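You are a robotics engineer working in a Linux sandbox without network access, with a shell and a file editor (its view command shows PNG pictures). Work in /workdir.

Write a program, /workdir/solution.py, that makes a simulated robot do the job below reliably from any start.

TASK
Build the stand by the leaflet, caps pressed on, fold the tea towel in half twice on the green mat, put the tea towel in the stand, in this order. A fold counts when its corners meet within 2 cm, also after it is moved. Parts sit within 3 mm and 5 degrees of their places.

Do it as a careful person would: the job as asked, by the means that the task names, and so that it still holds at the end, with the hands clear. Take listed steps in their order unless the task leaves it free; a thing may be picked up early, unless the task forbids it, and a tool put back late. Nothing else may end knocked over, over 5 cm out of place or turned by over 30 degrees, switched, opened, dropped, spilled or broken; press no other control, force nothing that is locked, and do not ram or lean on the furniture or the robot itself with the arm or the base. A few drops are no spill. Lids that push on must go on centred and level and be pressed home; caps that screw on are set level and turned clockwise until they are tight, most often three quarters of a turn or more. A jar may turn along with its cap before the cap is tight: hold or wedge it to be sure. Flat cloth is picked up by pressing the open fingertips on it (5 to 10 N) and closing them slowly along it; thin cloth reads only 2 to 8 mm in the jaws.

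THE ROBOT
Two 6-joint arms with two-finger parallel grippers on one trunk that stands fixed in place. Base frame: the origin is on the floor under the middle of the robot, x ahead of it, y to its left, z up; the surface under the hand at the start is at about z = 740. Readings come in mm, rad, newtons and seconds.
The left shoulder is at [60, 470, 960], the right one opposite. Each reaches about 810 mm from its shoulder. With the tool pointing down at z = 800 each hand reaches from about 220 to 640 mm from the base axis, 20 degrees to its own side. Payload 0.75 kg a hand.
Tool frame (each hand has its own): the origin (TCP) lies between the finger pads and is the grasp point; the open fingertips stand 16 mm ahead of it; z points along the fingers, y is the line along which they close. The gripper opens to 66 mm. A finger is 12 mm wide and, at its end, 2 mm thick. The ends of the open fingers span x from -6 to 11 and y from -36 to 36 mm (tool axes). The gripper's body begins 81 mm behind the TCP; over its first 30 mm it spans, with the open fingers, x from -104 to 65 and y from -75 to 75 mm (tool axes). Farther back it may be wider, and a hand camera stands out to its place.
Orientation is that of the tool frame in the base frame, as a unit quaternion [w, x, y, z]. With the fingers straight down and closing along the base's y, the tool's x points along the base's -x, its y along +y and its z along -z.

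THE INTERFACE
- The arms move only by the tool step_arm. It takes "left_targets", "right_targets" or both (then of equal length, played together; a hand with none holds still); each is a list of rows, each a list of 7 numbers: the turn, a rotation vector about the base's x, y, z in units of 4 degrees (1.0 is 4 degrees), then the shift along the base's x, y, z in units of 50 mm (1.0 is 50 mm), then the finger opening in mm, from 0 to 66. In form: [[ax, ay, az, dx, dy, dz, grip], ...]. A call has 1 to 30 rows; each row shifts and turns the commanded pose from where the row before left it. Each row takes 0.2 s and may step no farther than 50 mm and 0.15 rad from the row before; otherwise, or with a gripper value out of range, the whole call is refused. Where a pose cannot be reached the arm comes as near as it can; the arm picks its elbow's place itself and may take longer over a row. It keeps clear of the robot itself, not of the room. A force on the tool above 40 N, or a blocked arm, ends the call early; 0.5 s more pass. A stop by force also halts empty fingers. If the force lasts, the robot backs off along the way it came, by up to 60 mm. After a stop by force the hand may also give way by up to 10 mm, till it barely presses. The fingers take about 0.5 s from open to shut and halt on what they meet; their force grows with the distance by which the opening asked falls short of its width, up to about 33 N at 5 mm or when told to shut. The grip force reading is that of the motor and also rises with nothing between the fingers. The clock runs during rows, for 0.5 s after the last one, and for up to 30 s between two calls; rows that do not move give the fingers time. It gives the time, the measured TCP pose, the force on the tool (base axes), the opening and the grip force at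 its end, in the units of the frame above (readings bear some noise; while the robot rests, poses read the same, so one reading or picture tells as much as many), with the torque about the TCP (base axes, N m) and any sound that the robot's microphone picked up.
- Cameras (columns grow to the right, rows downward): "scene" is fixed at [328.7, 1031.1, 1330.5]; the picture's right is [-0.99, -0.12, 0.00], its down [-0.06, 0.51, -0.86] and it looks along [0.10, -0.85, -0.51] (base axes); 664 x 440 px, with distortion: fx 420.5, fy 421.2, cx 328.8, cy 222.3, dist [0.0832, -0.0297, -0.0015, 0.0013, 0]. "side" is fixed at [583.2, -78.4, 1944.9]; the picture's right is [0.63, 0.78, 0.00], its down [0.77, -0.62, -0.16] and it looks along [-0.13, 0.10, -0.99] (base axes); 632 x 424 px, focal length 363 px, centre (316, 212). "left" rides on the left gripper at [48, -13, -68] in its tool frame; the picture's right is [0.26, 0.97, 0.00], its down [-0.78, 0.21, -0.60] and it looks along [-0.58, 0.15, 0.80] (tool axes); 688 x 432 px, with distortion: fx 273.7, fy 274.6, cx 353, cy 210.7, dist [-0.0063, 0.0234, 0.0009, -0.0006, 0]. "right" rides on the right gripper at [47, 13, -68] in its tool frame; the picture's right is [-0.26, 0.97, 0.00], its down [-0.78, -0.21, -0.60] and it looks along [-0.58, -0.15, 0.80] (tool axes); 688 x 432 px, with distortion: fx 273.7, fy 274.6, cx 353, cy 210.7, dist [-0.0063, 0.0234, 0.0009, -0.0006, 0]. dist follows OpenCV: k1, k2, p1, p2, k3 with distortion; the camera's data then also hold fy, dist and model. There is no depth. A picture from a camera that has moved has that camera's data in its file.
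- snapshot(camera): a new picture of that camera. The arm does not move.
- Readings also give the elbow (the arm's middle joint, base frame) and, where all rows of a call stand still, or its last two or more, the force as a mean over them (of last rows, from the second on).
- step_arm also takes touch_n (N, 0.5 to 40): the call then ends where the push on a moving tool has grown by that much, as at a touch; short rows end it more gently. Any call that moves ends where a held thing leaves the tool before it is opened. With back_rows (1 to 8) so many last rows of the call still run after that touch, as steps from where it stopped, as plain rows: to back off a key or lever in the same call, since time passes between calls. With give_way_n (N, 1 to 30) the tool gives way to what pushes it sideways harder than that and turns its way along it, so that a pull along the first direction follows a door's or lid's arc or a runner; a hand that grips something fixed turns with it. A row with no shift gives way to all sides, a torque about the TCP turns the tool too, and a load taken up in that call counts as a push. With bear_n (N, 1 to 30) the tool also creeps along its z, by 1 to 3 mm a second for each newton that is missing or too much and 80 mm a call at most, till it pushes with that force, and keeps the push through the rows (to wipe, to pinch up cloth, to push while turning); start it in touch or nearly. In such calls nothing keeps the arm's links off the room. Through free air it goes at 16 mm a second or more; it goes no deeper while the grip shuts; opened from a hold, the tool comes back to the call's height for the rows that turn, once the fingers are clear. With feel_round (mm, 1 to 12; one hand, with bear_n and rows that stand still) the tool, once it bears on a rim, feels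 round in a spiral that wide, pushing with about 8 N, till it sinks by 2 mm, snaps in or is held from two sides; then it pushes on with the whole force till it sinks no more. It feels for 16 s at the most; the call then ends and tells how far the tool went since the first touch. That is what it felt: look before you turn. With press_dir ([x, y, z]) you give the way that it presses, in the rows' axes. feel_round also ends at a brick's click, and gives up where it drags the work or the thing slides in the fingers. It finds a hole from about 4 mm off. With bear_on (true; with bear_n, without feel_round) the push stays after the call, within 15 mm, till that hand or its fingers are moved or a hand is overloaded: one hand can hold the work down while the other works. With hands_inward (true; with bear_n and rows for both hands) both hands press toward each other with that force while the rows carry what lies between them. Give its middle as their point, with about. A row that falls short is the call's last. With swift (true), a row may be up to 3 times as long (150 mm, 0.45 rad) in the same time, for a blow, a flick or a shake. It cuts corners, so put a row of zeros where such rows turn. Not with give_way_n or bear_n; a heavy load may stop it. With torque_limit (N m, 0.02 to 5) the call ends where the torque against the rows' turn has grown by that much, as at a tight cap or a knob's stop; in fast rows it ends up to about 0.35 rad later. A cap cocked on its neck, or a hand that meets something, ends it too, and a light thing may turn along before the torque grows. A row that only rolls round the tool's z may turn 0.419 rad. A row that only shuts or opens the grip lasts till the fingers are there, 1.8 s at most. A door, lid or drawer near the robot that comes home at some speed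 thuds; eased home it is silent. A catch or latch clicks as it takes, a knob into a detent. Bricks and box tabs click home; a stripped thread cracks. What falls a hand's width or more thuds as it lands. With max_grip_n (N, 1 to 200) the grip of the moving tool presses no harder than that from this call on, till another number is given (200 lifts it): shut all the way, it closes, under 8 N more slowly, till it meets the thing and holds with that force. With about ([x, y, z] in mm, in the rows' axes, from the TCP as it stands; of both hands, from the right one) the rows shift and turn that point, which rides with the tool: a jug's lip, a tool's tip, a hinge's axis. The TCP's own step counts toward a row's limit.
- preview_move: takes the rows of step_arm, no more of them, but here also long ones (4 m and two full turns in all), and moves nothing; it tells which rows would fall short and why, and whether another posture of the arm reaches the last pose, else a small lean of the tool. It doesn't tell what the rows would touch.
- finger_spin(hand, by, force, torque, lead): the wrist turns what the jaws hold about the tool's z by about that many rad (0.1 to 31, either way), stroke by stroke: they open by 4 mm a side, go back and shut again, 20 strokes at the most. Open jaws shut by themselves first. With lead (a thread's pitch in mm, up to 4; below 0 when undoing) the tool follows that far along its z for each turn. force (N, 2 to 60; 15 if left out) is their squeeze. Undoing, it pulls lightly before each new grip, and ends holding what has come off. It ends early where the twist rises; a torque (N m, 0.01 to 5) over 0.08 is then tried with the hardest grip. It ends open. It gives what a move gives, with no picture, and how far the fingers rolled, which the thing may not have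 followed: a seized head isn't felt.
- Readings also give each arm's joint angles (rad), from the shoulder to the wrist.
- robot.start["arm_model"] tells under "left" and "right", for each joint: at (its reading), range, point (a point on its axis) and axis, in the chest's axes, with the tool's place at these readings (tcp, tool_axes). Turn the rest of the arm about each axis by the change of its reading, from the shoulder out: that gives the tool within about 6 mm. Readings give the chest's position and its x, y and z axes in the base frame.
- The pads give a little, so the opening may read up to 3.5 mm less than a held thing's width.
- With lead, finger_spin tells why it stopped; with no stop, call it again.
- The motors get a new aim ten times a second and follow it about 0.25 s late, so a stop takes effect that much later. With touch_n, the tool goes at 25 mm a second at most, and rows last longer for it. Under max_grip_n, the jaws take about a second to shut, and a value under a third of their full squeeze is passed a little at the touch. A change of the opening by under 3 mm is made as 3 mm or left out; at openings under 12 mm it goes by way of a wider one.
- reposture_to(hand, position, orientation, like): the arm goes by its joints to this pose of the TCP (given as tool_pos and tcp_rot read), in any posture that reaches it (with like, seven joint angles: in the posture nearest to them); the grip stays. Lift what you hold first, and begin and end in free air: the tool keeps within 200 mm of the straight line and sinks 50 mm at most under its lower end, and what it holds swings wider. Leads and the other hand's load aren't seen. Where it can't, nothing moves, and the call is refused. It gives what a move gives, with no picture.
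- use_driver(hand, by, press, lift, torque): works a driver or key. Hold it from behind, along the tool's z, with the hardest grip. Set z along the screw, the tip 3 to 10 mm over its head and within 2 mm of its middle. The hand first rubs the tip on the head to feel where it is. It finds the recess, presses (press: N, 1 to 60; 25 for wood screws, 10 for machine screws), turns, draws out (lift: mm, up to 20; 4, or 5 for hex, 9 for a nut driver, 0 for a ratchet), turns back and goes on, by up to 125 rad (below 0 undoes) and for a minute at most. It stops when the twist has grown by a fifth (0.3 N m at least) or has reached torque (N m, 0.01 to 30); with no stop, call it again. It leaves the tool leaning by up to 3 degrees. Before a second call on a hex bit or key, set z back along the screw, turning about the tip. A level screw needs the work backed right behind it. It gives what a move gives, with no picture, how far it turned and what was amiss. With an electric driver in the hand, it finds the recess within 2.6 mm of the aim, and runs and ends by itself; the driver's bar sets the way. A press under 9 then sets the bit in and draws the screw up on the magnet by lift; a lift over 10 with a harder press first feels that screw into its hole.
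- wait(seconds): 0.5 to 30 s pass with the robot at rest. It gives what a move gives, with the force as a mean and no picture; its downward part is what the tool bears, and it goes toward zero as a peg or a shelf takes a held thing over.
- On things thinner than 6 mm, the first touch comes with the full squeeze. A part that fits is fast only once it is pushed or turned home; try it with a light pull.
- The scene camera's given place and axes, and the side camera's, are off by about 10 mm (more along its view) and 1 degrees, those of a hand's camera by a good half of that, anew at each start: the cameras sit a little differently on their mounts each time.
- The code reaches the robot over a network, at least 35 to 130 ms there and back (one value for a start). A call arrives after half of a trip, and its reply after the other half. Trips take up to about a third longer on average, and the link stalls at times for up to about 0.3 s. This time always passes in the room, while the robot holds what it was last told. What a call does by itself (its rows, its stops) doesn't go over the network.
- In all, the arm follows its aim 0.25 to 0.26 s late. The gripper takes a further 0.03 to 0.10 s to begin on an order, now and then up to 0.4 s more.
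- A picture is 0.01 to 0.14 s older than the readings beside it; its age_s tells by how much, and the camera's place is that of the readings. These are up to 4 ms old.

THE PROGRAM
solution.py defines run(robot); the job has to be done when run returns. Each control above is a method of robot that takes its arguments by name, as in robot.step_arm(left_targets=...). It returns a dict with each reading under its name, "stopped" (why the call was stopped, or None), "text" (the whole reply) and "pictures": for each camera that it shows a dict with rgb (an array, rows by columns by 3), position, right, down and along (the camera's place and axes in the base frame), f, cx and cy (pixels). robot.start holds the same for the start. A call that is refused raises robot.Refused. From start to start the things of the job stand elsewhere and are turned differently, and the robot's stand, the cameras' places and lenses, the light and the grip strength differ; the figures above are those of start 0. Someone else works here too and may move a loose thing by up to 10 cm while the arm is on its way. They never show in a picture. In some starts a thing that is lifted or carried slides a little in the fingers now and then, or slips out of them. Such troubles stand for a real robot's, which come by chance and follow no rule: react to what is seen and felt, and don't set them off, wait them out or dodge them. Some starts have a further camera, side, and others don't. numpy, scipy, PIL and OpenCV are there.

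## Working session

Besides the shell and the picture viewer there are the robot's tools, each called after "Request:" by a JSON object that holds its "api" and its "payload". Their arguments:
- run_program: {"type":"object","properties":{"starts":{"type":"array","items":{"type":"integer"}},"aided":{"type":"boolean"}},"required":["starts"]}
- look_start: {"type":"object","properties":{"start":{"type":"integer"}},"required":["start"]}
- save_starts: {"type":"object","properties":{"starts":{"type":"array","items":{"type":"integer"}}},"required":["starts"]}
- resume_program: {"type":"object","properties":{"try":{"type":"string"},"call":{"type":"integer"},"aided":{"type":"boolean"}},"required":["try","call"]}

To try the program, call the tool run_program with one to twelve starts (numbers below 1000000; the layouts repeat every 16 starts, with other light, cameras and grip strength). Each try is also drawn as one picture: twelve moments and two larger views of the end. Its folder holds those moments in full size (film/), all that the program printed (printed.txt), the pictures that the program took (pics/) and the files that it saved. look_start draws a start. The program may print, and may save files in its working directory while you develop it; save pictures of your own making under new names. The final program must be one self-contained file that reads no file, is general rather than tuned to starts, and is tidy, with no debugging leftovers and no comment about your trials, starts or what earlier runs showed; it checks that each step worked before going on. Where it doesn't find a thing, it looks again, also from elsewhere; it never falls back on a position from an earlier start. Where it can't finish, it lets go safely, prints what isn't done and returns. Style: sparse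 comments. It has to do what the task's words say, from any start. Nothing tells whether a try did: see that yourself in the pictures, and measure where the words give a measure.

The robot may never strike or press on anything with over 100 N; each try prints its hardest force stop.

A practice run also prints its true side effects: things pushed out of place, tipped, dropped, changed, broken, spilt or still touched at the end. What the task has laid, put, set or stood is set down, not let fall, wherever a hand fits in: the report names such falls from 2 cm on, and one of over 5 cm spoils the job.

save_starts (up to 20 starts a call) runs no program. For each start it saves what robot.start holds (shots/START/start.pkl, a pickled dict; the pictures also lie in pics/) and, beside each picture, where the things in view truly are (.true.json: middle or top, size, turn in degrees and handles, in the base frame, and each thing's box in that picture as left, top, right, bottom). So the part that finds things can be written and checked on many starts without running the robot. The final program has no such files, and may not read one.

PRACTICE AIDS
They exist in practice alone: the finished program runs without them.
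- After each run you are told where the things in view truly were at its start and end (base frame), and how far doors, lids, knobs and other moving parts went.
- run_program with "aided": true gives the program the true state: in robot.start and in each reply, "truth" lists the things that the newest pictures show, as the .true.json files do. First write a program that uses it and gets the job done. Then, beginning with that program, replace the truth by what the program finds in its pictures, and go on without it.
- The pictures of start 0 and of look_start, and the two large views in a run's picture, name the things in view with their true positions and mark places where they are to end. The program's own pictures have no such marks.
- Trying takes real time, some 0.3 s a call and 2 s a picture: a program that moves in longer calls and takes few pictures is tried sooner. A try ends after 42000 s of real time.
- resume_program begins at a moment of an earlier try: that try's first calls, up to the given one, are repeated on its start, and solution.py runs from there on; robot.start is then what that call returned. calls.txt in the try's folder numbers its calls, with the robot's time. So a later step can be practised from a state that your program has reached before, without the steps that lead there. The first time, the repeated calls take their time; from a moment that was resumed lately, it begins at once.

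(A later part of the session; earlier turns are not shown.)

```bash
cd /workdir && cat src/g_build.py
```

```text
# ---------------------------------------------------------------- building the stand

MIDDLE = np.array([430.0, 0.0, CLOTH])
SWAP = np.array([350.0, 0.0, CLOTH])
ACROSS = rz(np.pi / 2)
LEAFLET = [(LONG, frame([0, -DOWEL_Y, 0])), (LONG, frame([0, DOWEL_Y, 0])),
           (SHORT, frame([DOWEL_X, 0, 11], ACROSS)), (SHORT, frame([-DOWEL_X, 0, 11], ACROSS)),
           (LONG, frame([0, -DOWEL_Y, 22])), (LONG, frame([0, DOWEL_Y, 22])),
           (SHORT, frame([DOWEL_X, 0, 33], ACROSS)), (SHORT, frame([-DOWEL_X, 0, 33], ACROSS)),
           (BOARD, frame([DOWEL_X, 0, 44], ACROSS))]
CAP_SEATS = np.array([[-DOWEL_X, y, SLATS_TOP + CAP_HEIGHT / 2] for y in (-DOWEL_Y, DOWEL_Y)])
CARRY = {'left': TABLE + 50, 'right': BASE + WOOD_TOP + 22}
LEFT_VIEWS = ((300, 420, 5), (410, 330, 5), (520, 430, 5), (640, 350, 12), (750, 400, 25))
RIGHT_VIEWS = ((330, -430, 5), (500, -380, 5))
LEFT_SIDE, RIGHT_SIDE, BOTH_SIDES = ((200, 60), (900, 780)), ((180, -780), (820, -100)), ((180, -780), (900, 780))
PECKS = np.array([[-0.5, 0, 0], [-0.5, 0, 0], [-2.2, 0, 0], [0, 1.7, 0], [0, -1.7, 0], [1.5, 0, 0], [-2, 2, 0], [-2, -2, 0]])


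def spine(bar, pose):
    return apply(pose, np.linspace(*bar.holes, 40)[2:-2])


class Builder(Hands):
    """Puts the stand together. The left hand passes the parts to the right one by laying them on the towel."""

    def __init__(self, robot):
        super().__init__(robot)
        self.mat = self.stand = self.board = None
        self.slats, self.caps, self.built, self.capped = [], [], [], []
        self.troubled = False

    def prepare(self):
        shots = []
        for arm in self.arms:
            self.resync(arm, tool_pose(arm.shoulder + [260, 0, 40], 0))
        for arm in self.arms:
            for pose in calibration_poses(arm, MIDDLE):
                self.move(arm, pose)
                shots.append(self.shoot(arm, 'cal'))
            self.rest(arm)
        if calibrate(self.arms, shots, MIDDLE) > 1:
            raise Trouble('the hand cameras could not be calibrated')
        self.mat = find_mat(shots)

    def survey(self, arm, views):
        return [self.look(arm, np.array([x, y, TRAY]), 0, 370, 10, tilt, 'survey') for x, y, tilt in views]

    def survey_parts(self):
        """Finds the loose slats and caps; after a trouble they may lie anywhere."""
        shots, region = self.survey(self.left, LEFT_VIEWS), BOTH_SIDES if self.troubled else LEFT_SIDE
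        for arm, views in zip(self.arms, ((), RIGHT_VIEWS)) if self.troubled else ():
            shots += self.survey(arm, [(x, arm.side * 130, 8) for x in (600, 450, 300)] + list(views))
            self.rest(arm)
        self.slats = [slat for slat in find_slats(shots, *region)
                      if not any(lies_along(*slat[:2], self.stand @ spot, 12) for _, spot in self.built)]
        self.caps = [spot for spot in find_caps(shots, *region) if norm(apply(self.stand, CAP_SEATS)[:, :2] - spot[:2], axis=1).min() > 35]
        say('SLATS', *['%s(%d,%d,%d)%.2f' % (bar.name[0], *pose[:3, 3], merit) for bar, pose, merit in self.slats], np.array(self.caps).ravel())  #dev

    def nearer_arm(self, spot):
        return self.left if spot[1] > -20 else self.right

    def survey_stand(self):
        shots = self.survey(self.right, RIGHT_VIEWS)
        self.stand, reds = find_stand(shots, *RIGHT_SIDE)
        if reds < 0.3:
            raise Trouble('the base of the stand was not found')
        return shots

    def stand_shape(self):
        corners = [apply(spot, block) for bar, spot in self.built for block in bar.shape.blocks]
        return stand_shape([(pair.min(0), pair.max(0)) for pair in corners] + [(seat - 11, seat + 11) for seat in self.capped])

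    def measure_stand(self, bar=None, held=None):
        """Brings the stand's pose up to date from two close views."""
        for _ in range(2):
            ahead = bearing(self.stand[:, 0])
            shots = [self.look(self.right, apply(self.stand, spot), ahead + turn, 270, 12, tilt, 'stand')
                     for spot, turn, tilt in (([-100, 60, 0], -0.2, 16), ([100, -60, 0], 1.5, 18))]
            if bar:
                shots = [shot.without(bar.shape.corners, shot.tool @ held) for shot in shots]
            shape = self.stand_shape()
            pose = search(shape, self.stand, shots, np.array([6, 6, 0, 0, 0, 2]))
            pose, support = fit(shape, pose, shots, np.array([3, 3, 1, 0.1, 0.1, 1]))
            say('STAND', pose[:3, 3], float(deg(bearing(pose[:, 0]))), support, 'moved', (inverse(self.stand) @ pose)[:3, 3], deg(turn_of(inverse(self.stand) @ pose)))  #dev
            keep('stand', self.calls, pose, len(self.built))  #dev
            if support > 0.6:
                self.stand = pose
                return shots
            self.survey_stand()
        raise Trouble('the stand was not found')

    def stand_stays(self, bar, held):
        """Whether one more look finds the stand where it was."""
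        shot = self.look(self.right, apply(self.stand, [-100, 60, 0]), bearing(self.stand[:, 0]) - 0.2, 230, 12, 16, 'check')
        shot = shot.without(bar.shape.corners, shot.tool @ held)
        pose, support = fit(self.stand_shape(), self.stand, [shot], np.array([1, 1, 0.3, 0.1, 0.1, 0.3]))
        say('   check', support, (inverse(self.stand) @ pose)[:3, 3])  #dev
        return support > 0.5 and norm((pose - self.stand)[:2, 3]) < 1.5

    def measure(self, arm, bar, guess):
        """The pose of the bar that lies nearest to guess."""
        for _ in range(3):
            centre, shots = apply(guess, [0, 0, SLAT_HEIGHT]), []
            for distance, tilt in ((190, 9), (250, 20)):
                shots.append(self.look(arm, centre, handy(arm, centre, bearing(guess[:, 1])), distance, tilt=tilt, tag='bar'))
                if bar is BOARD:
                    found = [find_board(shots[-1], guess)]
                else:
                    found = [slat[1:] for slat in find_slats(shots, centre[:2] - 220, centre[:2] + 220) if slat[0] is bar]
                found = [option for option in found if norm(option[0][:2, 3] - centre[:2]) < 130]
                pose, merit = min(found or [(guess, 0)], key=lambda option: norm(option[0][:2, 3] - centre[:2]))
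                say('BAR', bar.name, pose[:3, 3], float(deg(bearing(pose[:, 0]))), float(merit), len(found))  #dev
                if merit > (0.55 if bar is BOARD else 0.7):
                    break
            if merit < 0.45:
                break
            if norm(pose[:2, 3] - centre[:2]) < 20:
                return pose
            guess = pose
        raise Trouble(f'a {bar.name} is not where it was')

    def take(self, arm, bar, pose):
        """Grips a bar in its middle; returns its pose in the hand."""
        tips = apply(pose, [0, 0, SIGN_TOP - 22 if bar is BOARD else 3.5])
        grip = tool_pose(tips + TIP * UP, handy(arm, tips, bearing(pose[:, 0])))
        grip = leaned(arm, grip, tips, margin=0.03)
        grip = raised(grip, 6 * np.abs(grip[2, :2]).sum())
        width = self.grasp(arm, grip, 22 if bar is BOARD else 32)
        say('TAKE', arm.name, bar.name, width, (inverse(arm.pose) @ pose)[:3, 3], deg(np.arcsin(grip[2, :2])))  #dev
        if abs(width - (7 if bar is BOARD else 17)) > 2.5:
            self.let_go(arm)
            raise Trouble(f'the {arm.name} hand missed a {bar.name}')
        return squared(inverse(arm.pose) @ pose)

    def put(self, arm, held, pose, height, *by_way_of):
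        """Sets the held thing down at pose, carrying it at the given height."""
        tool = pose @ inverse(held)
        self.travel(arm, *by_way_of, raised(tool, height - pose[2, 3]), raised(tool, 20), height=height + (tool - pose)[2, 3])
        self.lower(arm, tool)
        self.let_go(arm)

    def lay_on_swap(self, arm, held):
        pose = frame(SWAP, rz(0 if held[0, 0] < 0 else np.pi))
        level = CARRY[arm.name] + held[2, 3]
        self.put(arm, held, pose, CARRY[arm.name], frame([410, 0.8 * arm.goal[1, 3], level], arm.goal[:3, :3]))
        return pose

    def park_board(self):
        """Takes the price board out between the dowels to a bare spot of the table."""
        arm, shots = self.right, self.survey_stand()
        pose = self.measure(arm, BOARD, self.stand @ frame(axes=ACROSS) if self.board is None else self.board)
        footprint = [[x, y, 0] for x in range(-120, 121, 10) for y in (-20, 0, 20)]
        spots = [raised(self.stand @ frame([x, y, 0]), TABLE - BASE) for x, y in ((0, -190), (40, -190), (80, -190), (0, -170))]
        spot = max(spots, key=lambda spot: min(share_of(WOOD, apply(spot, footprint), shots), 0.95))
        held = self.take(arm, BOARD, pose)
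        spot = spot if held[0, 0] < 0 else spot @ HALF_TURN
        between = np.abs(apply(inverse(self.stand) @ pose, BOARD.holes)[:, 0]).max() < 70
        height = BASE + 12 if between else CARRY[arm.name]
        try:
            self.put(arm, held, spot, height, frame(at_height(spot[:3, 3], height + held[2, 3]), arm.goal[:3, :3]))
        finally:
            level = BASE if apply(inverse(self.stand), arm.goal[:3, 3])[1] > -113 else TABLE
            self.board = frame(at_height(arm.goal[:3, 3], level), rz(bearing((arm.goal @ held)[:, 0])))
        self.measure_stand()

    def bring_near(self, arm, bar, pose):
        """Drags a slat that lies beyond a good grip toward the robot, as far as the table is bare."""
        centre = apply(pose, [0, 0, SLAT_HEIGHT])
        heading = arm.natural_heading(centre)
        heading += wrap(bearing(pose[:, 1]) - heading, np.pi)
        ahead = toward(heading)
        shot = self.look(arm, centre - 125 * ahead, heading, 260, 4, 4, 'lane')
        lanes = [spine(bar, shifted(pose, -step * ahead - SLAT_HEIGHT * UP)) for step in range(25, 130, 5)]
        by = -max(10 + 5 * np.cumprod([share_of(WOOD, lane, [shot]) > 0.9 for lane in lanes]).sum(), 20) * ahead
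        say('DRAG', centre, by)  #dev
        self.drag({arm: (centre + 2 * ahead, centre + 2 * ahead + by)}, heading, 3)
        return shifted(pose, by)

    def pass_slat(self, bar):
        """Lays a slat of that kind where the right hand takes it: a stray one first, else the nearest."""
        if not any(slat[0] is bar for slat in self.slats):
            self.survey_parts()
        ranks = {k: (merit < 0.75, pose[1, 3] > 130, norm(pose[:2, 3] - self.left.shoulder[:2]))
                 for k, (kind, pose, merit) in enumerate(self.slats) if kind is bar}
        if not ranks:
            raise Trouble(f'no {bar.name} was found')
        pose = self.slats.pop(min(ranks, key=ranks.get))[1]
        if norm(pose[:2, 3] - SWAP[:2]) < 30:
            return pose
        arm = self.nearer_arm(pose[:3, 3])
        pose = self.measure(arm, bar, pose)
        for _ in range(3):
            grip = leaned(arm, tool_pose(pose[:3, 3] + TIP * UP, bearing(pose[:, 0])), pose[:3, 3], margin=0.03)
            if abs(grip[2, 1]) < np.sin(rad(13)):
                break
            pose = self.measure(arm, bar, self.bring_near(arm, bar, pose))
        pose = self.lay_on_swap(arm, self.take(arm, bar, pose))
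        self.rest(arm)
        return pose

    def take_to_mount(self, bar, guess):
        """The right hand takes a bar; returns its exact pose in the hand and the pivot that the camera reads for it."""
        arm = self.right
        pose = self.measure(arm, bar, guess)
        if pose[:3, 0] @ guess[:3, 0] < 0:
            pose = pose @ HALF_TURN
        held = self.take(arm, bar, pose)
        shot = self.shoot(arm, 'ref')
        pose, support = fit(bar.shape, shot.tool @ held, [shot], np.array([0.01, 1, 0.1, 0.1, 0.1, 0.5]))
        held = inverse(shot.tool) @ pose
        say('HELD', held[:3, 3], float(deg(wrap(bearing(held[:, 0]), np.pi))), deg(held[2, :2]), support)  #dev
        if support < 0.3:
            raise Trouble(f'a {bar.name} does not lie in the hand as it should')
        return held, pivot_in_hand(shot, bar, held)

    def mount(self, bar, spot, held, zero):
        """Threads the held bar on its two dowels and lowers it to its place; False if it is still in the hand."""
        arm, first, ends = self.right, held, bar.holes * [1, 1, 0]
        tool = self.stand @ spot @ inverse(held)
        if bar is not BOARD and tool[:3, 0] @ toward(handy(arm, tool[:3, 3], heading_of(tool))) > 0:
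            spot = spot @ HALF_TURN
        tops = np.where(apply(spot, ends)[:, 0] > 0, WOOD_TOP, RED_TOP)
        entry = frame([0, 0, tops.mean() - spot[2, 3]], ry((tops[0] - tops[1]) / bar.span))

        def in_hand(tag):
            return pivoted(first, pivot_in_hand(self.shoot(arm, tag), bar, first) - zero)

        def heights():
            return apply(inverse(self.stand) @ arm.pose @ held, ends)[:, 2]

        for attempt in range(3):
            if attempt or not self.stand_stays(bar, held):
                self.measure_stand(bar, held)
            place = self.stand @ spot
            place = shifted(place, rz(arm.natural_heading(place[:3, 3])) @ PECKS[self.misses % len(PECKS)])
            aim = place @ entry @ inverse(held)
            self.travel(arm, raised(aim, 20), height=BASE + WOOD_TOP + 20 + held[2, 3])
            if norm(turn_of(in_hand('hover') @ inverse(held))) > rad(0.8 if bar is BOARD else 0.4):
                say('SLID')  #dev
                return False
            bias = self.home_in(arm, raised(aim, 5), within=0.45)
            reached = arm.goal @ held @ inverse(entry)
            at = (apply(inverse(self.stand @ spot @ entry) @ arm.pose @ held, ends) - ends).ravel()  #dev
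            stopped = self.sink(arm, [raised(arm.goal, aim[2, 3] - 7 - arm.goal[2, 3])], bias, 2.5)
            if not stopped and heights().mean() > tops.mean() - 4.5:
                self.press(arm, [6, 10], tops.mean() - 5 + aim[2, 3] - (aim @ held)[2, 3] + self.stand[2, 3])
            held = in_hand('engaged')
            say('PECK', bar.name, PECKS[self.misses % len(PECKS)], heights() - tops, at, (apply(inverse(self.stand @ spot @ entry) @ arm.pose @ held, ends) - ends).ravel())  #dev
            if not stopped and (heights() < tops - 2.5).all():
                seat = frame(at_height(reached[:3, 3], place[2, 3]), rz(bearing(reached[:, 0]))) @ inverse(held)
                self.sink(arm, [raised(seat, max(tops.mean() - spot[2, 3] - 22, 2)), raised(seat, -2)], bias, 3.0)
                if heights().mean() > spot[2, 3] + 2:
                    self.press(arm, [6, 10], seat[2, 3] + 1)
                say('SEAT', heights() - spot[2, 3], arm.force, (inverse(self.stand @ spot) @ arm.pose @ held)[:3, 3])  #dev
                if heights().mean() < spot[2, 3] + 3.5:
                    self.let_go(arm)
                    return True
            self.misses += 1
            self.move(arm, raised(arm.goal, CARRY[arm.name] + held[2, 3] - arm.goal[2, 3]), speed=60)
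            held = in_hand('lifted')
            if norm(turn_of(held @ inverse(first))) > rad(5):
                break
        return False

    def add(self, count):
        """Puts on the part that the leaflet has after so many others."""
        bar, spot = LEAFLET[count]
        if len(self.built) == count:
            self.misses = 0
            guess = self.board if bar is BOARD else self.pass_slat(bar)
            for _ in range(6):
                held, zero = self.take_to_mount(bar, guess)
                if self.mount(bar, spot, held, zero):
                    break
                if bar is BOARD:
                    self.put(self.right, held, self.right.taken @ held, CARRY['right'])
                else:
                    guess = self.lay_on_swap(self.right, held)
            else:
                raise Trouble(f'a {bar.name} does not go on its dowels')
            self.built.append((bar, spot))
        share = share_of(bar.colour, spine(bar, self.stand @ spot), self.measure_stand())
        say('BUILT', len(self.built), float(share), 'call', self.calls)  #dev
        if share < 0.3:
            self.built.pop()
            raise Trouble(f'a {bar.name} is not in its place')

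    def measure_cap(self, arm, spot):
        for _ in range(3):
            heading = arm.natural_heading(spot)
            shots = [self.look(arm, spot, heading, 160, 14, 12, 'cap')]
            found = find_caps(shots, spot[:2] - 130, spot[:2] + 130)
            if not found:
                break
            aimed, spot = spot, min(found, key=lambda cap: norm(cap - spot))
            if norm(aimed - spot) < 25:
                shots.append(self.look(arm, spot, heading - arm.side * 0.5, 190, 14, 38, 'cap'))
                pose, overlap = cap_pose(shots, spot)
                say('CAP', pose[:3, 3], pose[:3, 2], overlap)  #dev
                if overlap > 0.8:
                    return pose
        raise Trouble('a cap is not where it was')

    def take_cap(self, arm, pose, grip):
        width = self.grasp(arm, grip, 38)
        say('TAKE cap', width, (inverse(arm.pose) @ pose)[:3, 3], deg(np.arcsin(grip[2, :2])))  #dev
        if not 19 < width < 25:
            self.let_go(arm)
            raise Trouble(f'the {arm.name} hand missed a cap')
        held = inverse(arm.pose) @ pose
        held[1, 3] = 0
        return held

    def take_upright_cap(self, arm, pose):
        tips = pose[:3, 3] - 4.5 * UP
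        grip = leaned(arm, tool_pose(tips + TIP * UP, arm.natural_heading(tips)), pose[:3, 3] + 3 * UP, margin=0.03)
        return self.take_cap(arm, frame(pose[:3, 3], rz(heading_of(grip))), grip)

    def turn_cap(self, arm, pose):
        """Takes a cap that is not upright with the hand leaning one way and sets it down leaning the other."""
        centre, head = pose[:3, 3], pose[:3, 2]
        heading = bearing(head) if head[2] > -0.9 else arm.natural_heading(centre)
        way = np.sign(toward(heading) @ toward(handy(arm, centre, heading)))
        grip = tool_pose(centre, handy(arm, centre, heading), -way * rad(33))
        grip = leaned(arm, shifted(grip, -9 * grip[:3, 2]), centre, margin=0.03)
        held = self.take_cap(arm, pose, grip)
        tool = tool_pose(SWAP, arm.natural_heading(SWAP) * 0.5, way * rad(35))
        place = frame(SWAP + 13 * UP, (tool @ held)[:3, :3])
        say('TURN', place[:3, 2])  #dev
        self.put(arm, held, place, TABLE + 55)
        return place[:3, 3]

    def pass_cap(self):
        """Stands a cap where the right hand takes it."""
        if not self.caps:
            self.survey_parts()
        if not self.caps:
            raise Trouble('no cap was found')
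        self.caps.sort(key=lambda spot: (spot[1] > 130, norm(spot - self.left.shoulder)))
        spot = self.caps.pop(0)
        arm = self.nearer_arm(spot)
        for _ in range(4):
            pose = self.measure_cap(arm, spot)
            if pose[2, 2] > 0.9:
                break
            spot = self.turn_cap(arm, pose)
        else:
            raise Trouble('a cap does not stand upright')
        if norm(pose[:2, 3] - SWAP[:2]) > 35:
            held = self.take_upright_cap(arm, pose)
            pose = frame(SWAP + CAP_HEIGHT / 2 * UP, rz(arm.natural_heading(SWAP)))
            self.put(arm, held, pose, CARRY[arm.name] + 5)
        self.rest(arm)
        return pose[:3, 3]

    def set_cap(self, seat):
        """Fetches a cap and pushes it onto its dowel as far as the grip allows."""
        arm = self.right
        held = self.take_upright_cap(arm, self.measure_cap(arm, self.pass_cap()))
        for again in (False, True):
            if again:
                self.measure_stand()
            top = apply(self.stand, at_height(seat, RED_TOP))
            heading = arm.natural_heading(top)
            shot = self.look(arm, top, heading, 125, 14, 10, 'stub')
            stub, overlap = match(STUB, frame(top), [shot], [red_near(shot, top - 5 * UP, 12)], [2, 2, 0, 0])
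            if overlap > 0.7:
                break
        cap = shot.tool @ held
        seen, covers = match(CAP, cap, [shot], [red_near(shot, cap[:3, 3], 15)], [1, 1, 0, 0])
        say('STUB', stub[:3, 3] - top, overlap, 'in hand', (inverse(cap) @ seen)[:3, 3], covers)  #dev
        if overlap < 0.7 or covers < 0.8 or norm((seen - cap)[:3, 3]) > 1.6:
            raise Trouble('a cap or its dowel is not where it was')
        aim = frame(stub[:3, 3] + CAP_HEIGHT / 2 * UP, rz(heading - arm.side * CAMERA_TURN)) @ inverse(held)
        self.move(arm, raised(aim, 22))
        bias = self.home_in(arm, raised(aim, 4), within=0.3)
        self.sink(arm, [raised(arm.goal, -4)], bias, 1.0)
        arm.goal = aim
        say('   touch', (arm.pose - aim)[:3, 3], arm.force)  #dev
        self.press(arm, [3, 5, 7, 10, 14, 18, 22, 26], aim[2, 3] - (RED_TOP - SLATS_TOP) + 1)
        self.press(arm, [2], 0)
        self.let_go(arm)

    def cap_on(self, seat):
        """The middle of the cap on that seat's dowel, if there is one."""
        try:
            centre = self.measure_cap(self.right, apply(self.stand, seat))[:3, 3]
        except Trouble:
            return None
        say('CAPPED', centre - apply(self.stand, seat))  #dev
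        return centre if norm(centre - apply(self.stand, seat)) < 18 else None

    def add_cap(self, seat):
        arm = self.right
        if not self.troubled or self.cap_on(seat) is None:
            self.set_cap(seat)
        centre = self.cap_on(seat)
        if centre is None:
            raise Trouble('a cap did not stay on its dowel')
        above = tool_pose(centre + (CAP_HEIGHT / 2 + TIP) * UP, arm.natural_heading(centre))
        self.travel(arm, raised(above, 40), raised(above, 14), opening=0)
        self.settle(arm, within=1.5, tries=3)
        self.move(arm, above, speed=30)
        self.press(arm, [5, 12, 20, 26, 30], 0)
        proud = apply(inverse(self.stand) @ arm.pose, TIP * UP)[2] - SLATS_TOP - CAP_HEIGHT
        say('PROUD', proud)  #dev
        self.move(arm, raised(arm.pose, 40), speed=60)
        self.jaws(arm, OPEN)
        if proud > 2:
            raise Trouble('a cap is not home')
        self.capped.append(seat)
        self.measure_stand()
```

```bash
cd /workdir && cat src/h_towel.py; cat dev/lib.py dev/t30.py dev/t40.py dev/lg.sh dev/build.py dev/ed.py
```

```text
# ---------------------------------------------------------------- the towel

P = dict(aside=12, ahead=18, roll=15, force=20, forcer=12, rate=2.6, late=0.5, mu=0.4, outside=7, layer=0.75, tilt=6, drop2=17, slide=4, taut=7, scoop2=64, hem2=57, aside2=12, pitch2=34, pitch2l=28, open2=56, lift2=265, lead2=2, taut2=8)  #dev
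PINCH = 48.0
STAND_BOX = [list(itertools.product(np.linspace(-146, 146, 9), (-116, 116), (-12, 0)))]
BUILT_BOX = [list(itertools.product(np.linspace(-146, 146, 9), (-116, 116), (-12, WOOD_TOP)))]
HALF_WIDTH = 68.0


def over(arm, point, heading, pitch=0.0, roll=0.0):
    """The fingertips at point, the hand leaning as far as its reach asks for."""
    point = np.asarray(point, float)
    pose = frame(point, spin(toward(heading) * roll)) @ tip_pose(np.zeros(3), heading, pitch)
    return leaned(arm, pose, point, 0.12)


def tips(arm):
    return apply(arm.pose, TIP * UP)


class Folder(Builder):
    """Folds the towel and lays it in the stand."""

    def cloth(self, shots):
        box = BUILT_BOX if self.built else STAND_BOX
        return ClothView([shot.without(box, self.stand) for shot in shots], self.mat)

    def look_over_mat(self, places, tag):
        shots = []
        for arm in self.arms:
            shots += [self.look(arm, np.array([x, self.mat[1, 3] + arm.side * 160, CLOTH]), 0, 340, 12, 8, tag) for x in places]
            self.rest(arm)
        return self.cloth(shots)

    def lane(self):
        """The y at which the open towel lies on the mat, clear of the stand."""
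        return max(self.mat[1, 3] + np.clip(-self.mat[1, 3], -30, 30), apply(self.stand, STAND_BOX[0])[:, 1].max() + 230)

    def square_towel(self):
        """Slides the open towel until both of its far corners are in reach; returns its pose."""
        for attempt in range(3):
            towel, share = self.look_over_mat((310, 460, 600), 'towel').whole(TOWEL)
            home = frame([min(towel[0, 3], max(390, self.mat[0, 3] - 78)), self.lane(), CLOTH])
            say('TOWEL', towel[:3, 3], float(deg(bearing(towel[:, 0]))), float(share), 'home', home[:3, 3]); peek(self, 'towel')  #dev
            if share < 0.4:
                raise Trouble('the towel does not lie open')
            spots = {arm: np.array([-65.0, arm.side * 140, 0]) for arm in self.arms}
            pulls = {arm: (apply(towel, spot), apply(home, spot)) for arm, spot in spots.items()}
            if attempt == 2 or max(norm(b - a) for a, b in pulls.values()) < 20:
                return towel
            self.drag(pulls, 0, 5)

    def pinch_corner(self, arm, towel):
        """Pinches up the far corner on the arm's side; returns the hand's pitch."""
        corner = towel @ frame([TOWEL[0], arm.side * TOWEL[1], 0])
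        shot = self.look(arm, apply(corner, [-25, -arm.side * 25, 0]), 0, 210, 13, 12, 'corner')
        corner, share = self.cloth([shot]).corner(corner, arm.side, (50, 50), 40)
        say('CORNER', arm.name, corner[:3, 3], float(deg(bearing(corner[:, 0]))), float(share))  #dev
        if share < 0.6:
            raise Trouble('a corner of the towel is not where it was')
        heading, inward = bearing(corner[:, 0]), -arm.side * corner[:3, 1]
        end = apply(corner, [-P['ahead'], 0, 0]) + (P['aside'] + PINCH) * inward
        pitch = least_pitch(arm, end - 8 * corner[:3, 0], heading)
        end -= 18 * pitch * corner[:3, 0]
        start = end - (PINCH / 2 - 1) * inward
        self.travel(arm, tip_pose(start + 70 * UP, heading, pitch), tip_pose(start + 9 * UP, heading, pitch), opening=PINCH)
        self.settle(arm, within=2)
        self.move(arm, tip_pose(start - 6 * UP, heading, pitch), speed=30)
        self.move_together({arm: [tip_pose(end - 6 * UP, heading, pitch)]}, speed=12, pressing=True, grips={arm: 0})
        self.jaws(arm, 0, 2)
        say('PINCH', arm.name, float(deg(pitch)), arm.opening, arm.force, (arm.pose - arm.goal)[:3, 3])  #dev
        self.move(arm, tip_pose(end + 14 * UP, heading, pitch), speed=60)
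        if arm.opening < 1:
            raise Trouble(f'the {arm.name} hand missed the towel')
        return pitch

    def far_corners(self, edge, legs, reach, tag):
        """The corners at both ends of a far edge as each hand sees them from where it is, and how well."""
        found = [self.cloth([self.shoot(arm, tag)]).corner(edge @ frame([0, arm.side * TOWEL[1], 0]), arm.side, legs, reach, 6)
                 for arm in self.arms]
        corners, shares = np.array([corner[:3, 3] for corner, _ in found]), np.array([share for _, share in found])
        c = peek(self, tag); say('FAR', tag, corners[:, :2].ravel(), shares, *([] if c is None else ['lower', (corners - c[[0, 1]])[:, :2].ravel(), 'top', (corners - c[[3, 2]])[:, :2].ravel()]))  #dev
        return corners, shares

    def fold_lengthwise(self):
        """Lifts the towel by its far corners, lays half of it toward the robot and the other half back over it."""
        towel = self.square_towel()
        pitches = {arm: self.pinch_corner(arm, towel) for arm in self.arms}
        span, length = norm((self.left.goal - self.right.goal)[:2, 3]), 2 * TOWEL[0] - P['ahead']
        edge = frame([self.mat[0, 3] - 12, self.lane() - 10, CLOTH])

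        def both(*stops):
            """Each stop: where the held edge is, from where it is to end, its height and the added pitch and roll."""
            return {arm: [over(arm, apply(edge, [x - P['ahead'], arm.side * span / 2, height]), bearing(edge[:, 0]),
                               min(pitch + rad(lean), rad(38)), arm.side * rad(roll)) for x, height, lean, roll in stops]
                    for arm, pitch in pitches.items()}

        lift = both((95, length, 35, 0))
        self.move_together({arm: [shifted(arm.goal, [-40, 0, 120])] + lift[arm] for arm in self.arms}, speed=120)
        for _ in range(8):
            span += 8
            self.move_together(both((95, length, 35, 0)))
            reached = (tips(self.left) - tips(self.right))[1]
            if span - reached > 4:
                break
        span = reached
        say('span', span, self.left.opening, self.right.opening); peek(self, 'hang')  #dev
        self.move_together(both((75, length - 70, 30, 0), (-20, 145, 15, 0), (-104, 140, 5, 0)), speed=80)
        edge = shifted(edge, [-8, 12, 0])
        stops = (-80, 80, 25, 0), (-35, 44, 35, 0)
        for look in range(4):
            self.move_together(both(*stops), speed=80)
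            expected = apply(edge, [[0, TOWEL[1], 0], [0, -TOWEL[1], 0]])
            corners, shares = self.far_corners(edge, (16, 30), 16 if look and shares.min() > 0.45 else 40, 'edge')
            corners = np.where(shares[:, None] > 0.45, corners, expected + 6 * edge[:3, 0])
            edge = frame(corners.mean(0), rz(bearing(corners[0] - corners[1]) - np.pi / 2))
            if look and shares.min() > 0.45:
                break
            stops = (-10, 28, 28, 0),
        self.move_together(both((0, 24, 5, P['roll']), (1, 8, 0, P['roll'] / 2)), speed=60)
        self.move_together(both((1, -2, 0, 0)), speed=30)
        span += 54
        self.move_together(both((1, -2, 0, 0)), speed=20, pressing=True, grips=dict.fromkeys(self.arms, PINCH))
        say('released', edge[:2, 3], float(deg(bearing(edge[:, 0]))), *[(arm.pose - arm.goal)[:3, 3] for arm in self.arms])  #dev
        self.move_together({arm: [raised(arm.pose, 15), leaned(arm, raised(arm.goal, 130))] for arm in self.arms}, speed=80)
        peek(self, 'laid1')  #dev
        self.strip = edge @ frame([-HALF_WIDTH, 0, 0])
        self.free_hands()

    def slide(self, start, end, spots):
        """Presses the fingertips on spots of the towel, {arm: spot}, and takes it, taut, from one level pose to another."""
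        middle = np.mean(list(spots.values()), axis=0)

        def poses(height, *shares):
            return {arm: [over(arm, apply(blend(start, end, share), spot + P['taut'] * (share > 0) * unit(spot - middle)) + height * UP, 0)
                          for share in shares] for arm, spot in spots.items()}

        for arm in spots:
            self.travel(arm, *poses(45, 0)[arm], *poses(14, 0)[arm], opening=0)
        self.move_together(poses(2, 0), speed=30)
        self.move_together(poses(2, 0.05, 0.25, 0.5, 0.75, 1), speed=50, push=dict.fromkeys(spots, -P['slide'] * UP))
        say('   slide', *[tips(arm) - apply(end, spot) for arm, spot in spots.items()], float(norm(tips(self.left) - tips(self.right))))  #dev
        for arm in spots:
            arm.goal = arm.pose
        self.move_together({arm: [raised(arm.pose, 15), leaned(arm, raised(arm.pose, 70))] for arm in spots}, speed=80)
        for arm in spots:
            self.rest(arm)

    def measure_end(self, arm, guess):
        """The end of the folded towel near guess, with x pointing out of it, and half its width."""
        for _ in range(2):
            spot = apply(guess, [-15, 0, 0])
            view = self.cloth([self.look(arm, spot, arm.natural_heading(spot), 230, 13, 12, 'end')])
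            found = [view.corner(guess @ frame([0, side * HALF_WIDTH, 0]), side, (45, 45), 45, 18) for side in (1, -1)]
            (first, second), share = (corner[:3, 3] for corner, _ in found), min(share for _, share in found)
            say('END', arm.name, first, second, float(norm(first - second)), float(deg(bearing(first - second))) - 90, float(share)); peek(self, 'end')  #dev
            if share > 0.5 and abs(norm(first - second) / 2 - HALF_WIDTH) < 12:
                return frame((first + second) / 2, rz(bearing(first - second) - np.pi / 2)), norm(first - second) / 2
        raise Trouble('an end of the towel is not where it was')

    def scoop(self, hands, inward, opening, layers):
        """Gathers all layers at an edge: one finger pins them and the other sweeps in along the mat.

        hands is {arm: (spot on the edge, heading, pitch, force)}.
        """
        def poses(widths, height=0.0):
            tilts = [spin(np.cross(inward, UP) * min(np.arctan2(P['layer'] * layers, width), rad(P['tilt']))) for width in widths]
            return {arm: [frame(spot + (opening - width - P['outside']) * inward + (height - 1) * UP, tilt)
                          @ tip_pose(width / 2 * inward, heading, pitch) for width, tilt in zip(widths, tilts)]
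                    for arm, (spot, heading, pitch, _) in hands.items()}

        for arm in hands:
            self.travel(arm, leaned(arm, *poses([opening], 50)[arm], margin=0), *poses([opening], 25)[arm], opening=opening)
        self.move_together(poses([opening], 9), speed=60)
        self.settle(*hands, within=2)
        self.move_together(poses([opening]), speed=30)
        self.move_together(poses([opening] * 3), speed=0, push={arm: -hand[3] * UP for arm, hand in hands.items()})
        say('   on end', *[np.r_[tips(arm) - apply(arm.goal, TIP * UP), deg(turn_of(arm.pose @ inverse(arm.goal)) @ np.cross(inward, UP))] for arm in hands])  #dev
        widths = np.linspace(opening, 0, int(opening / P['rate']) + 1)[1:]
        shares = np.interp(opening - widths, [16, 30], [1, P['late']])
        self.move_together(poses(widths), speed=0, grips=dict.fromkeys(hands, 0),
                           push={arm: np.outer(shares, hand[3] * (P['mu'] * inward - UP)) for arm, hand in hands.items()})
        self.send({arm: [arm.aim] * 2 for arm in hands})
        say('SCOOP', *[np.r_[arm.opening, arm.force, tips(arm) - apply(arm.goal, TIP * UP)] for arm in hands]); peek(self, 'scooped')  #dev
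        self.move_together(poses([0], 15), speed=60)
        say('   lifted', *[arm.opening for arm in hands])  #dev
        for arm in hands:
            if arm.opening < 1:
                raise Trouble(f'the {arm.name} hand missed the towel')

    def fold_across(self):
        """Turns the strip until both hands can take one end, and lays that end on the other.

        Returns the open end, with x pointing out of it, and the side on which the corners lie.
        """
        side = 1 if self.mat[1, 3] > -45 else -1
        lead, rear = self.arms[::side]
        turned = frame([self.mat[0, 3] - 6, 8 if side > 0 else -20, CLOTH], rz(side * rad(46)))
        self.slide(self.strip, turned, {arm: np.array([0, arm.side * 145, 0]) for arm in self.arms})
        peek(self, 'turned')  #dev
        near, half = self.measure_end(lead, turned @ frame([0, side * TOWEL[1], 0], rz(side * np.pi / 2)))
        near = near @ HALF_TURN
        pitches = {lead: rad(P['pitch2l']), rear: rad(P['pitch2'])}
        hem, aside = P['hem2'], half - P['aside2']

        def heading(arm, at):
            return bearing(at[:, 0]) - arm.side * np.pi / 2

        def both(at, *stops):
            """Each stop: where the held end is from at, and its height."""
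            return {arm: [over(arm, apply(at, [x - hem, arm.side * (aside + (P['lead2'] if arm is lead else P['taut2'])), height]),
                               heading(arm, at), pitches[arm]) for x, height in stops] for arm in self.arms}

        self.scoop({arm: (apply(near, [0, arm.side * aside, 0]), heading(arm, near), pitch, P['force'] if arm is lead else P['forcer'])
                    for arm, pitch in pitches.items()},
                   near[:3, 0], P['scoop2'], 2)
        self.move_together(both(near, (2 * hem, 120), (hem - 5, P['lift2'] + 28 - hem)), speed=100)
        c = peek(self, 'lifted'); k = [0, 3] if side > 0 else [1, 2]; say('GRIP', apply(inverse(near), c[k]) - apply(inverse(near), tips(lead)))  #dev
        if norm(c[k[0]] - c[k[1]]) > 60: raise Trouble('one layer')  #dev
        far = near @ frame([187, 0, 0])
        self.move_together(both(far, (hem - 193, 206 - hem)), speed=80)
        for stops in ((hem - 148, 178 - hem),), ((-55, 78), (-35, 48)):
            self.move_together(both(far, *stops), speed=80)
            view = self.cloth([self.shoot(arm, 'far') for arm in self.arms])
            corner, share = view.corner(far @ frame([0, side * half, 0]), side, (100, 25), 45)
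            c = peek(self, 'far'); say('FAR', corner[:3, 3], float(deg(bearing(corner[:, 0]) - bearing(near[:, 0]))), float(share), apply(inverse(near), corner[:3, 3]))  #dev
            if share > 0.45:
                far = corner @ frame([0, -side * half, 0])
        self.move_together(both(far, (-4, 26), (0, P['drop2'])), speed=60)
        say('   pinned', *[np.r_[apply(inverse(far), tips(arm)), deg(np.arcsin(arm.pose[2, 1]))] for arm in self.arms]); peek(self, 'laid')  #dev
        self.follow(both(far, *[(-x, P['drop2']) for x in np.linspace(0, P['open2'] / 2, 8)[1:]]), speed=0, grips=dict.fromkeys(self.arms, P['open2']))
        self.send({arm: [arm.aim] * 2 for arm in self.arms})
        for arm in self.arms: self.shoot(arm, 'open')  #dev
        peek(self, 'half')  #dev
        self.move_together(both(far, (hem - 5, P['drop2'])), speed=40)
        for arm in self.arms: self.shoot(arm, 'open')  #dev
        peek(self, 'opened')  #dev
        self.move_together({arm: [raised(arm.pose, 15), leaned(arm, shifted(arm.goal, -110 * arm.goal[:3, 2]))] for arm in self.arms}, speed=80)
        for arm in self.arms:
            self.rest(arm)
        c = peek(self, 'fold2'); say('FOLD2', *([] if c is None else [apply(inverse(corner), c).round().tolist()]))  #dev
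        self.open_end, self.corner_side = far, side

    def stow(self):
        pass
import sys,glob,types,pickle,numpy as np,cv2
sol=types.ModuleType('sol'); sys.modules['sol']=sol
exec(compile(''.join(open(f).read() for f in sorted(glob.glob('/workdir/src/*.py'))),'/workdir/dev/_all.py','exec'),sol.__dict__)
open('/workdir/dev/_all.py','w').write(''.join(open(f).read() for f in sorted(glob.glob('/workdir/src/*.py'))))
from sol import *
np.set_printoptions(precision=2,suppress=True,linewidth=200)
def start(s): return pickle.load(open(f'/workdir/shots/{s%16}/start.pkl','rb'))
def rundir(r): return glob.glob(f'/workdir/runs/{r}')[0] if '/' not in r else r
def records(r,kind=None):
    out=[]
    with open(rundir(r)+'/log.pkl','rb') as f:
        while True:
            try: e=pickle.load(f)
            except Exception: break
            if kind is None or e[0]==kind:
                un=lambda x: x if x.ndim==3 else cv2.imdecode(x,1)[...,::-1].copy()
                if e[0]=='shot': e[4]['rgb']=un(e[4]['rgb'])
                if e[0]=='peek': e=e[:3]+(un(e[3]),)
                out.append(e)
    return out
_S0=None
_T={}
def tints(r):
    if r not in _T:
        S=shots(r,'cal',False); _T[r]={}
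        for h in ('left','right'):
            Q=[s for s in S if s.arm.name==h]
            if Q:
                for s in Q: s.arm=Q[0].arm
                balance(Q[0].arm,Q,np.array([430,0,741.])); _T[r][h]=Q[0].arm.tint
    return _T[r]
PAL=np.array([[0,0,0],[70,70,70],[255,0,0],[0,200,220],[0,130,0],[220,160,60],[255,255,255]],np.uint8)
def shots(r,tag=None,tint=True):
    global _S0
    _S0=_S0 or start(0); out=[]
    E=records(r,'shot'); last={e[3]:e[5] for e in E}
    for _,n,t,h,pic,err,mount,op,truth in E:
        if not err.any(): err=last[h]
        if tag is not None and not t.startswith(tag): continue
        a=Arm(h,_S0); a.errors=err; a.mount=mount; a.opening=op
        a.tint=[e for e in E if e[3]==h][-1][4]['tint'] if 'tint' in pic else tints(r).get(h,a.tint) if tint else a.tint
        s=Shot(pic,a); s.tag=t; s.n=n; s.truth=truth; out.append(s)
    return out
def grid(ims,fn='/workdir/view/a.png',cols=2,scale=1,labels=None):
    ims=[np.ascontiguousarray(i if i.ndim==3 else np.dstack([i]*3)) for i in ims]
    if scale!=1: ims=[cv2.resize(i,None,fx=scale,fy=scale,interpolation=cv2.INTER_AREA if scale<1 else cv2.INTER_CUBIC) for i in ims]
    H=max(i.shape[0] for i in ims);W=max(i.shape[1] for i in ims)
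    out=np.zeros((H*((len(ims)+cols-1)//cols),W*min(cols,len(ims)),3),np.uint8)
    for k,i in enumerate(ims):
        y,x=k//cols*H,k%cols*W; out[y:y+i.shape[0],x:x+i.shape[1]]=i
        if labels: cv2.putText(out,str(labels[k]),(x+3,y+14),0,0.5,(255,255,0),1)
    cv2.imwrite(fn,out[:,:,::-1])
def dots(im,uv,c=(0,255,0),r=1):
    for u in np.reshape(uv,(-1,2)):
        if np.abs(u).max()<3000: cv2.circle(im,(int(round(u[0]*16)),int(round(u[1]*16))),int(r*16),c,-1,cv2.LINE_AA,4)
def truth_things(s):
    import json
    seen={}
    for f in glob.glob(f'/workdir/shots/{s%16}/pics/*.true.json'):
        for t in json.load(open(f))['things']: seen[(t['name'],tuple(t.get('centre',t.get('top'))))]=t
    return list(seen.values())
def overlay(s,things):
    im=s.rgb.copy()
    for t in things:
        if 'centre' not in t or 'yaw' not in t: continue
        T=frame(t['centre'],rz(rad(t['yaw'])))
        if 'slat' in t['name'] and 'board' not in t['name']:
            L=t['size'][0]/2; dots(im,s.project(apply(T,[[a*L,b*9,5.5] for a in(-1,1) for b in (-1,1)]+[[L-10,0,5.5],[10-L,0,5.5]])),(255,0,255))
        if t['name']=='stand':
            dots(im,s.project(apply(T,[[a*113,b*143,-27.5] for a in(-1,1) for b in (-1,1)]+[[a*100,b*130,z] for a in(-1,1) for b in (-1,1) for z in (-27.5,39.5)])),(0,0,255))
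        if t['name']=='dowel cap': dots(im,s.project(apply(T,[[0,0,9.5]])),(0,255,0))
    return im
def peeks(r,cam='scene',box=None): 
    E=[e for e in records(r,'peek') if e[2]==cam]
    return [e[3] if box is None else e[3][box[1]:box[3],box[0]:box[2]] for e in E],[e[1] for e in E]
def draw_fit(im,shape,pose,s):
    c,m,p=edge_profiles(shape,pose,s,4)
    if not len(c): return im
    o,w=edge_offsets(c,0.8); good=(np.abs(o)<1)&(w>0.4); k=im.shape[1]/s.rgb.shape[1]
    uv=(s.project(apply(pose,p))+0.5)*k-0.5
    dots(im,uv[good],(0,255,0),0.8); dots(im,uv[~good],(255,0,255),0.8); return im
def xyy(p): return np.r_[p[:3,3],deg(bearing(p[:3,0]))]
from lib import *
# scene peeks cropped round the mat, plus hand shots with given tags
r=sys.argv[1]; skip=sys.argv[2].split(',') if len(sys.argv)>2 else []
P,L=peeks(r); g=P[0].astype(int); m=(g[...,1]>1.3*g[...,0])&(g[...,1]>1.15*g[...,2])&(g[...,1]>40); y,x=np.median(np.argwhere(m),0).astype(int)
x=int(np.clip(x,150,P[0].shape[1]-150)); y=int(np.clip(y,150,P[0].shape[0]-80))
ims=[cv2.resize(p[y-150:y+80,x-150:x+150],None,fx=1.25,fy=1.25,interpolation=cv2.INTER_CUBIC) for p,l in zip(P,L) if l not in skip]; lab=[l for l in L if l not in skip]
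for s in shots(r,tint=False):
    if len(sys.argv)>3 and s.tag in sys.argv[3].split(','): ims.append(s.rgb[:287,165:540]); lab.append(s.tag+' '+s.arm.name)
grid(ims,cols=4,labels=lab)
from lib import *
ims=[];lab=[]
for r in sys.argv[2:]:
    for s in shots(r,tint=False):
        if s.tag in sys.argv[1].split(','): ims.append(s.rgb[:270,150:560]); lab.append(r[:3]+' '+s.tag+' '+s.arm.name+str(s.n))
grid(ims,cols=4,labels=lab,scale=0.9)
#!/bin/bash
pat=$1; shift
for r in "$@"; do for d in /workdir/runs/${r}*; do echo "== $(basename $d)"; grep -E "$pat|Error|Trouble|STOP" $d/log.txt | cut -c1-200; done; done
import sys,glob,re
# usage: build.py [final] [extra files...]
args=sys.argv[1:]; final='final' in args; extra=[a for a in args if a!='final']
src=''.join(open(f).read() for f in sorted(glob.glob('/workdir/src/*.py')))
for f in extra: src+='\n\n'+open(f).read()
if final:
    src='\n'.join(l for l in src.split('\n') if not l.rstrip().endswith('#dev'))
    src=re.sub(r'\n{4,}','\n\n\n',src); src=src.replace('Rotation\n\n\nTABLE','Rotation\n\nTABLE')
compile(src,'s','exec')
open('/workdir/solution.py','w').write(src)
def sub(fn, *pairs):
    s=open(fn).read()
    for a,b in pairs:
        assert s.count(a)==1, (fn, a, s.count(a))
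        s=s.replace(a,b)
    open(fn,'w').write(s)
def between(fn, a, b, new):
    s=open(fn).read(); i=s.index(a); j=len(s) if b is None else s.index(b,i+1)
    open(fn,'w').write(s[:i]+new+s[j:])
```

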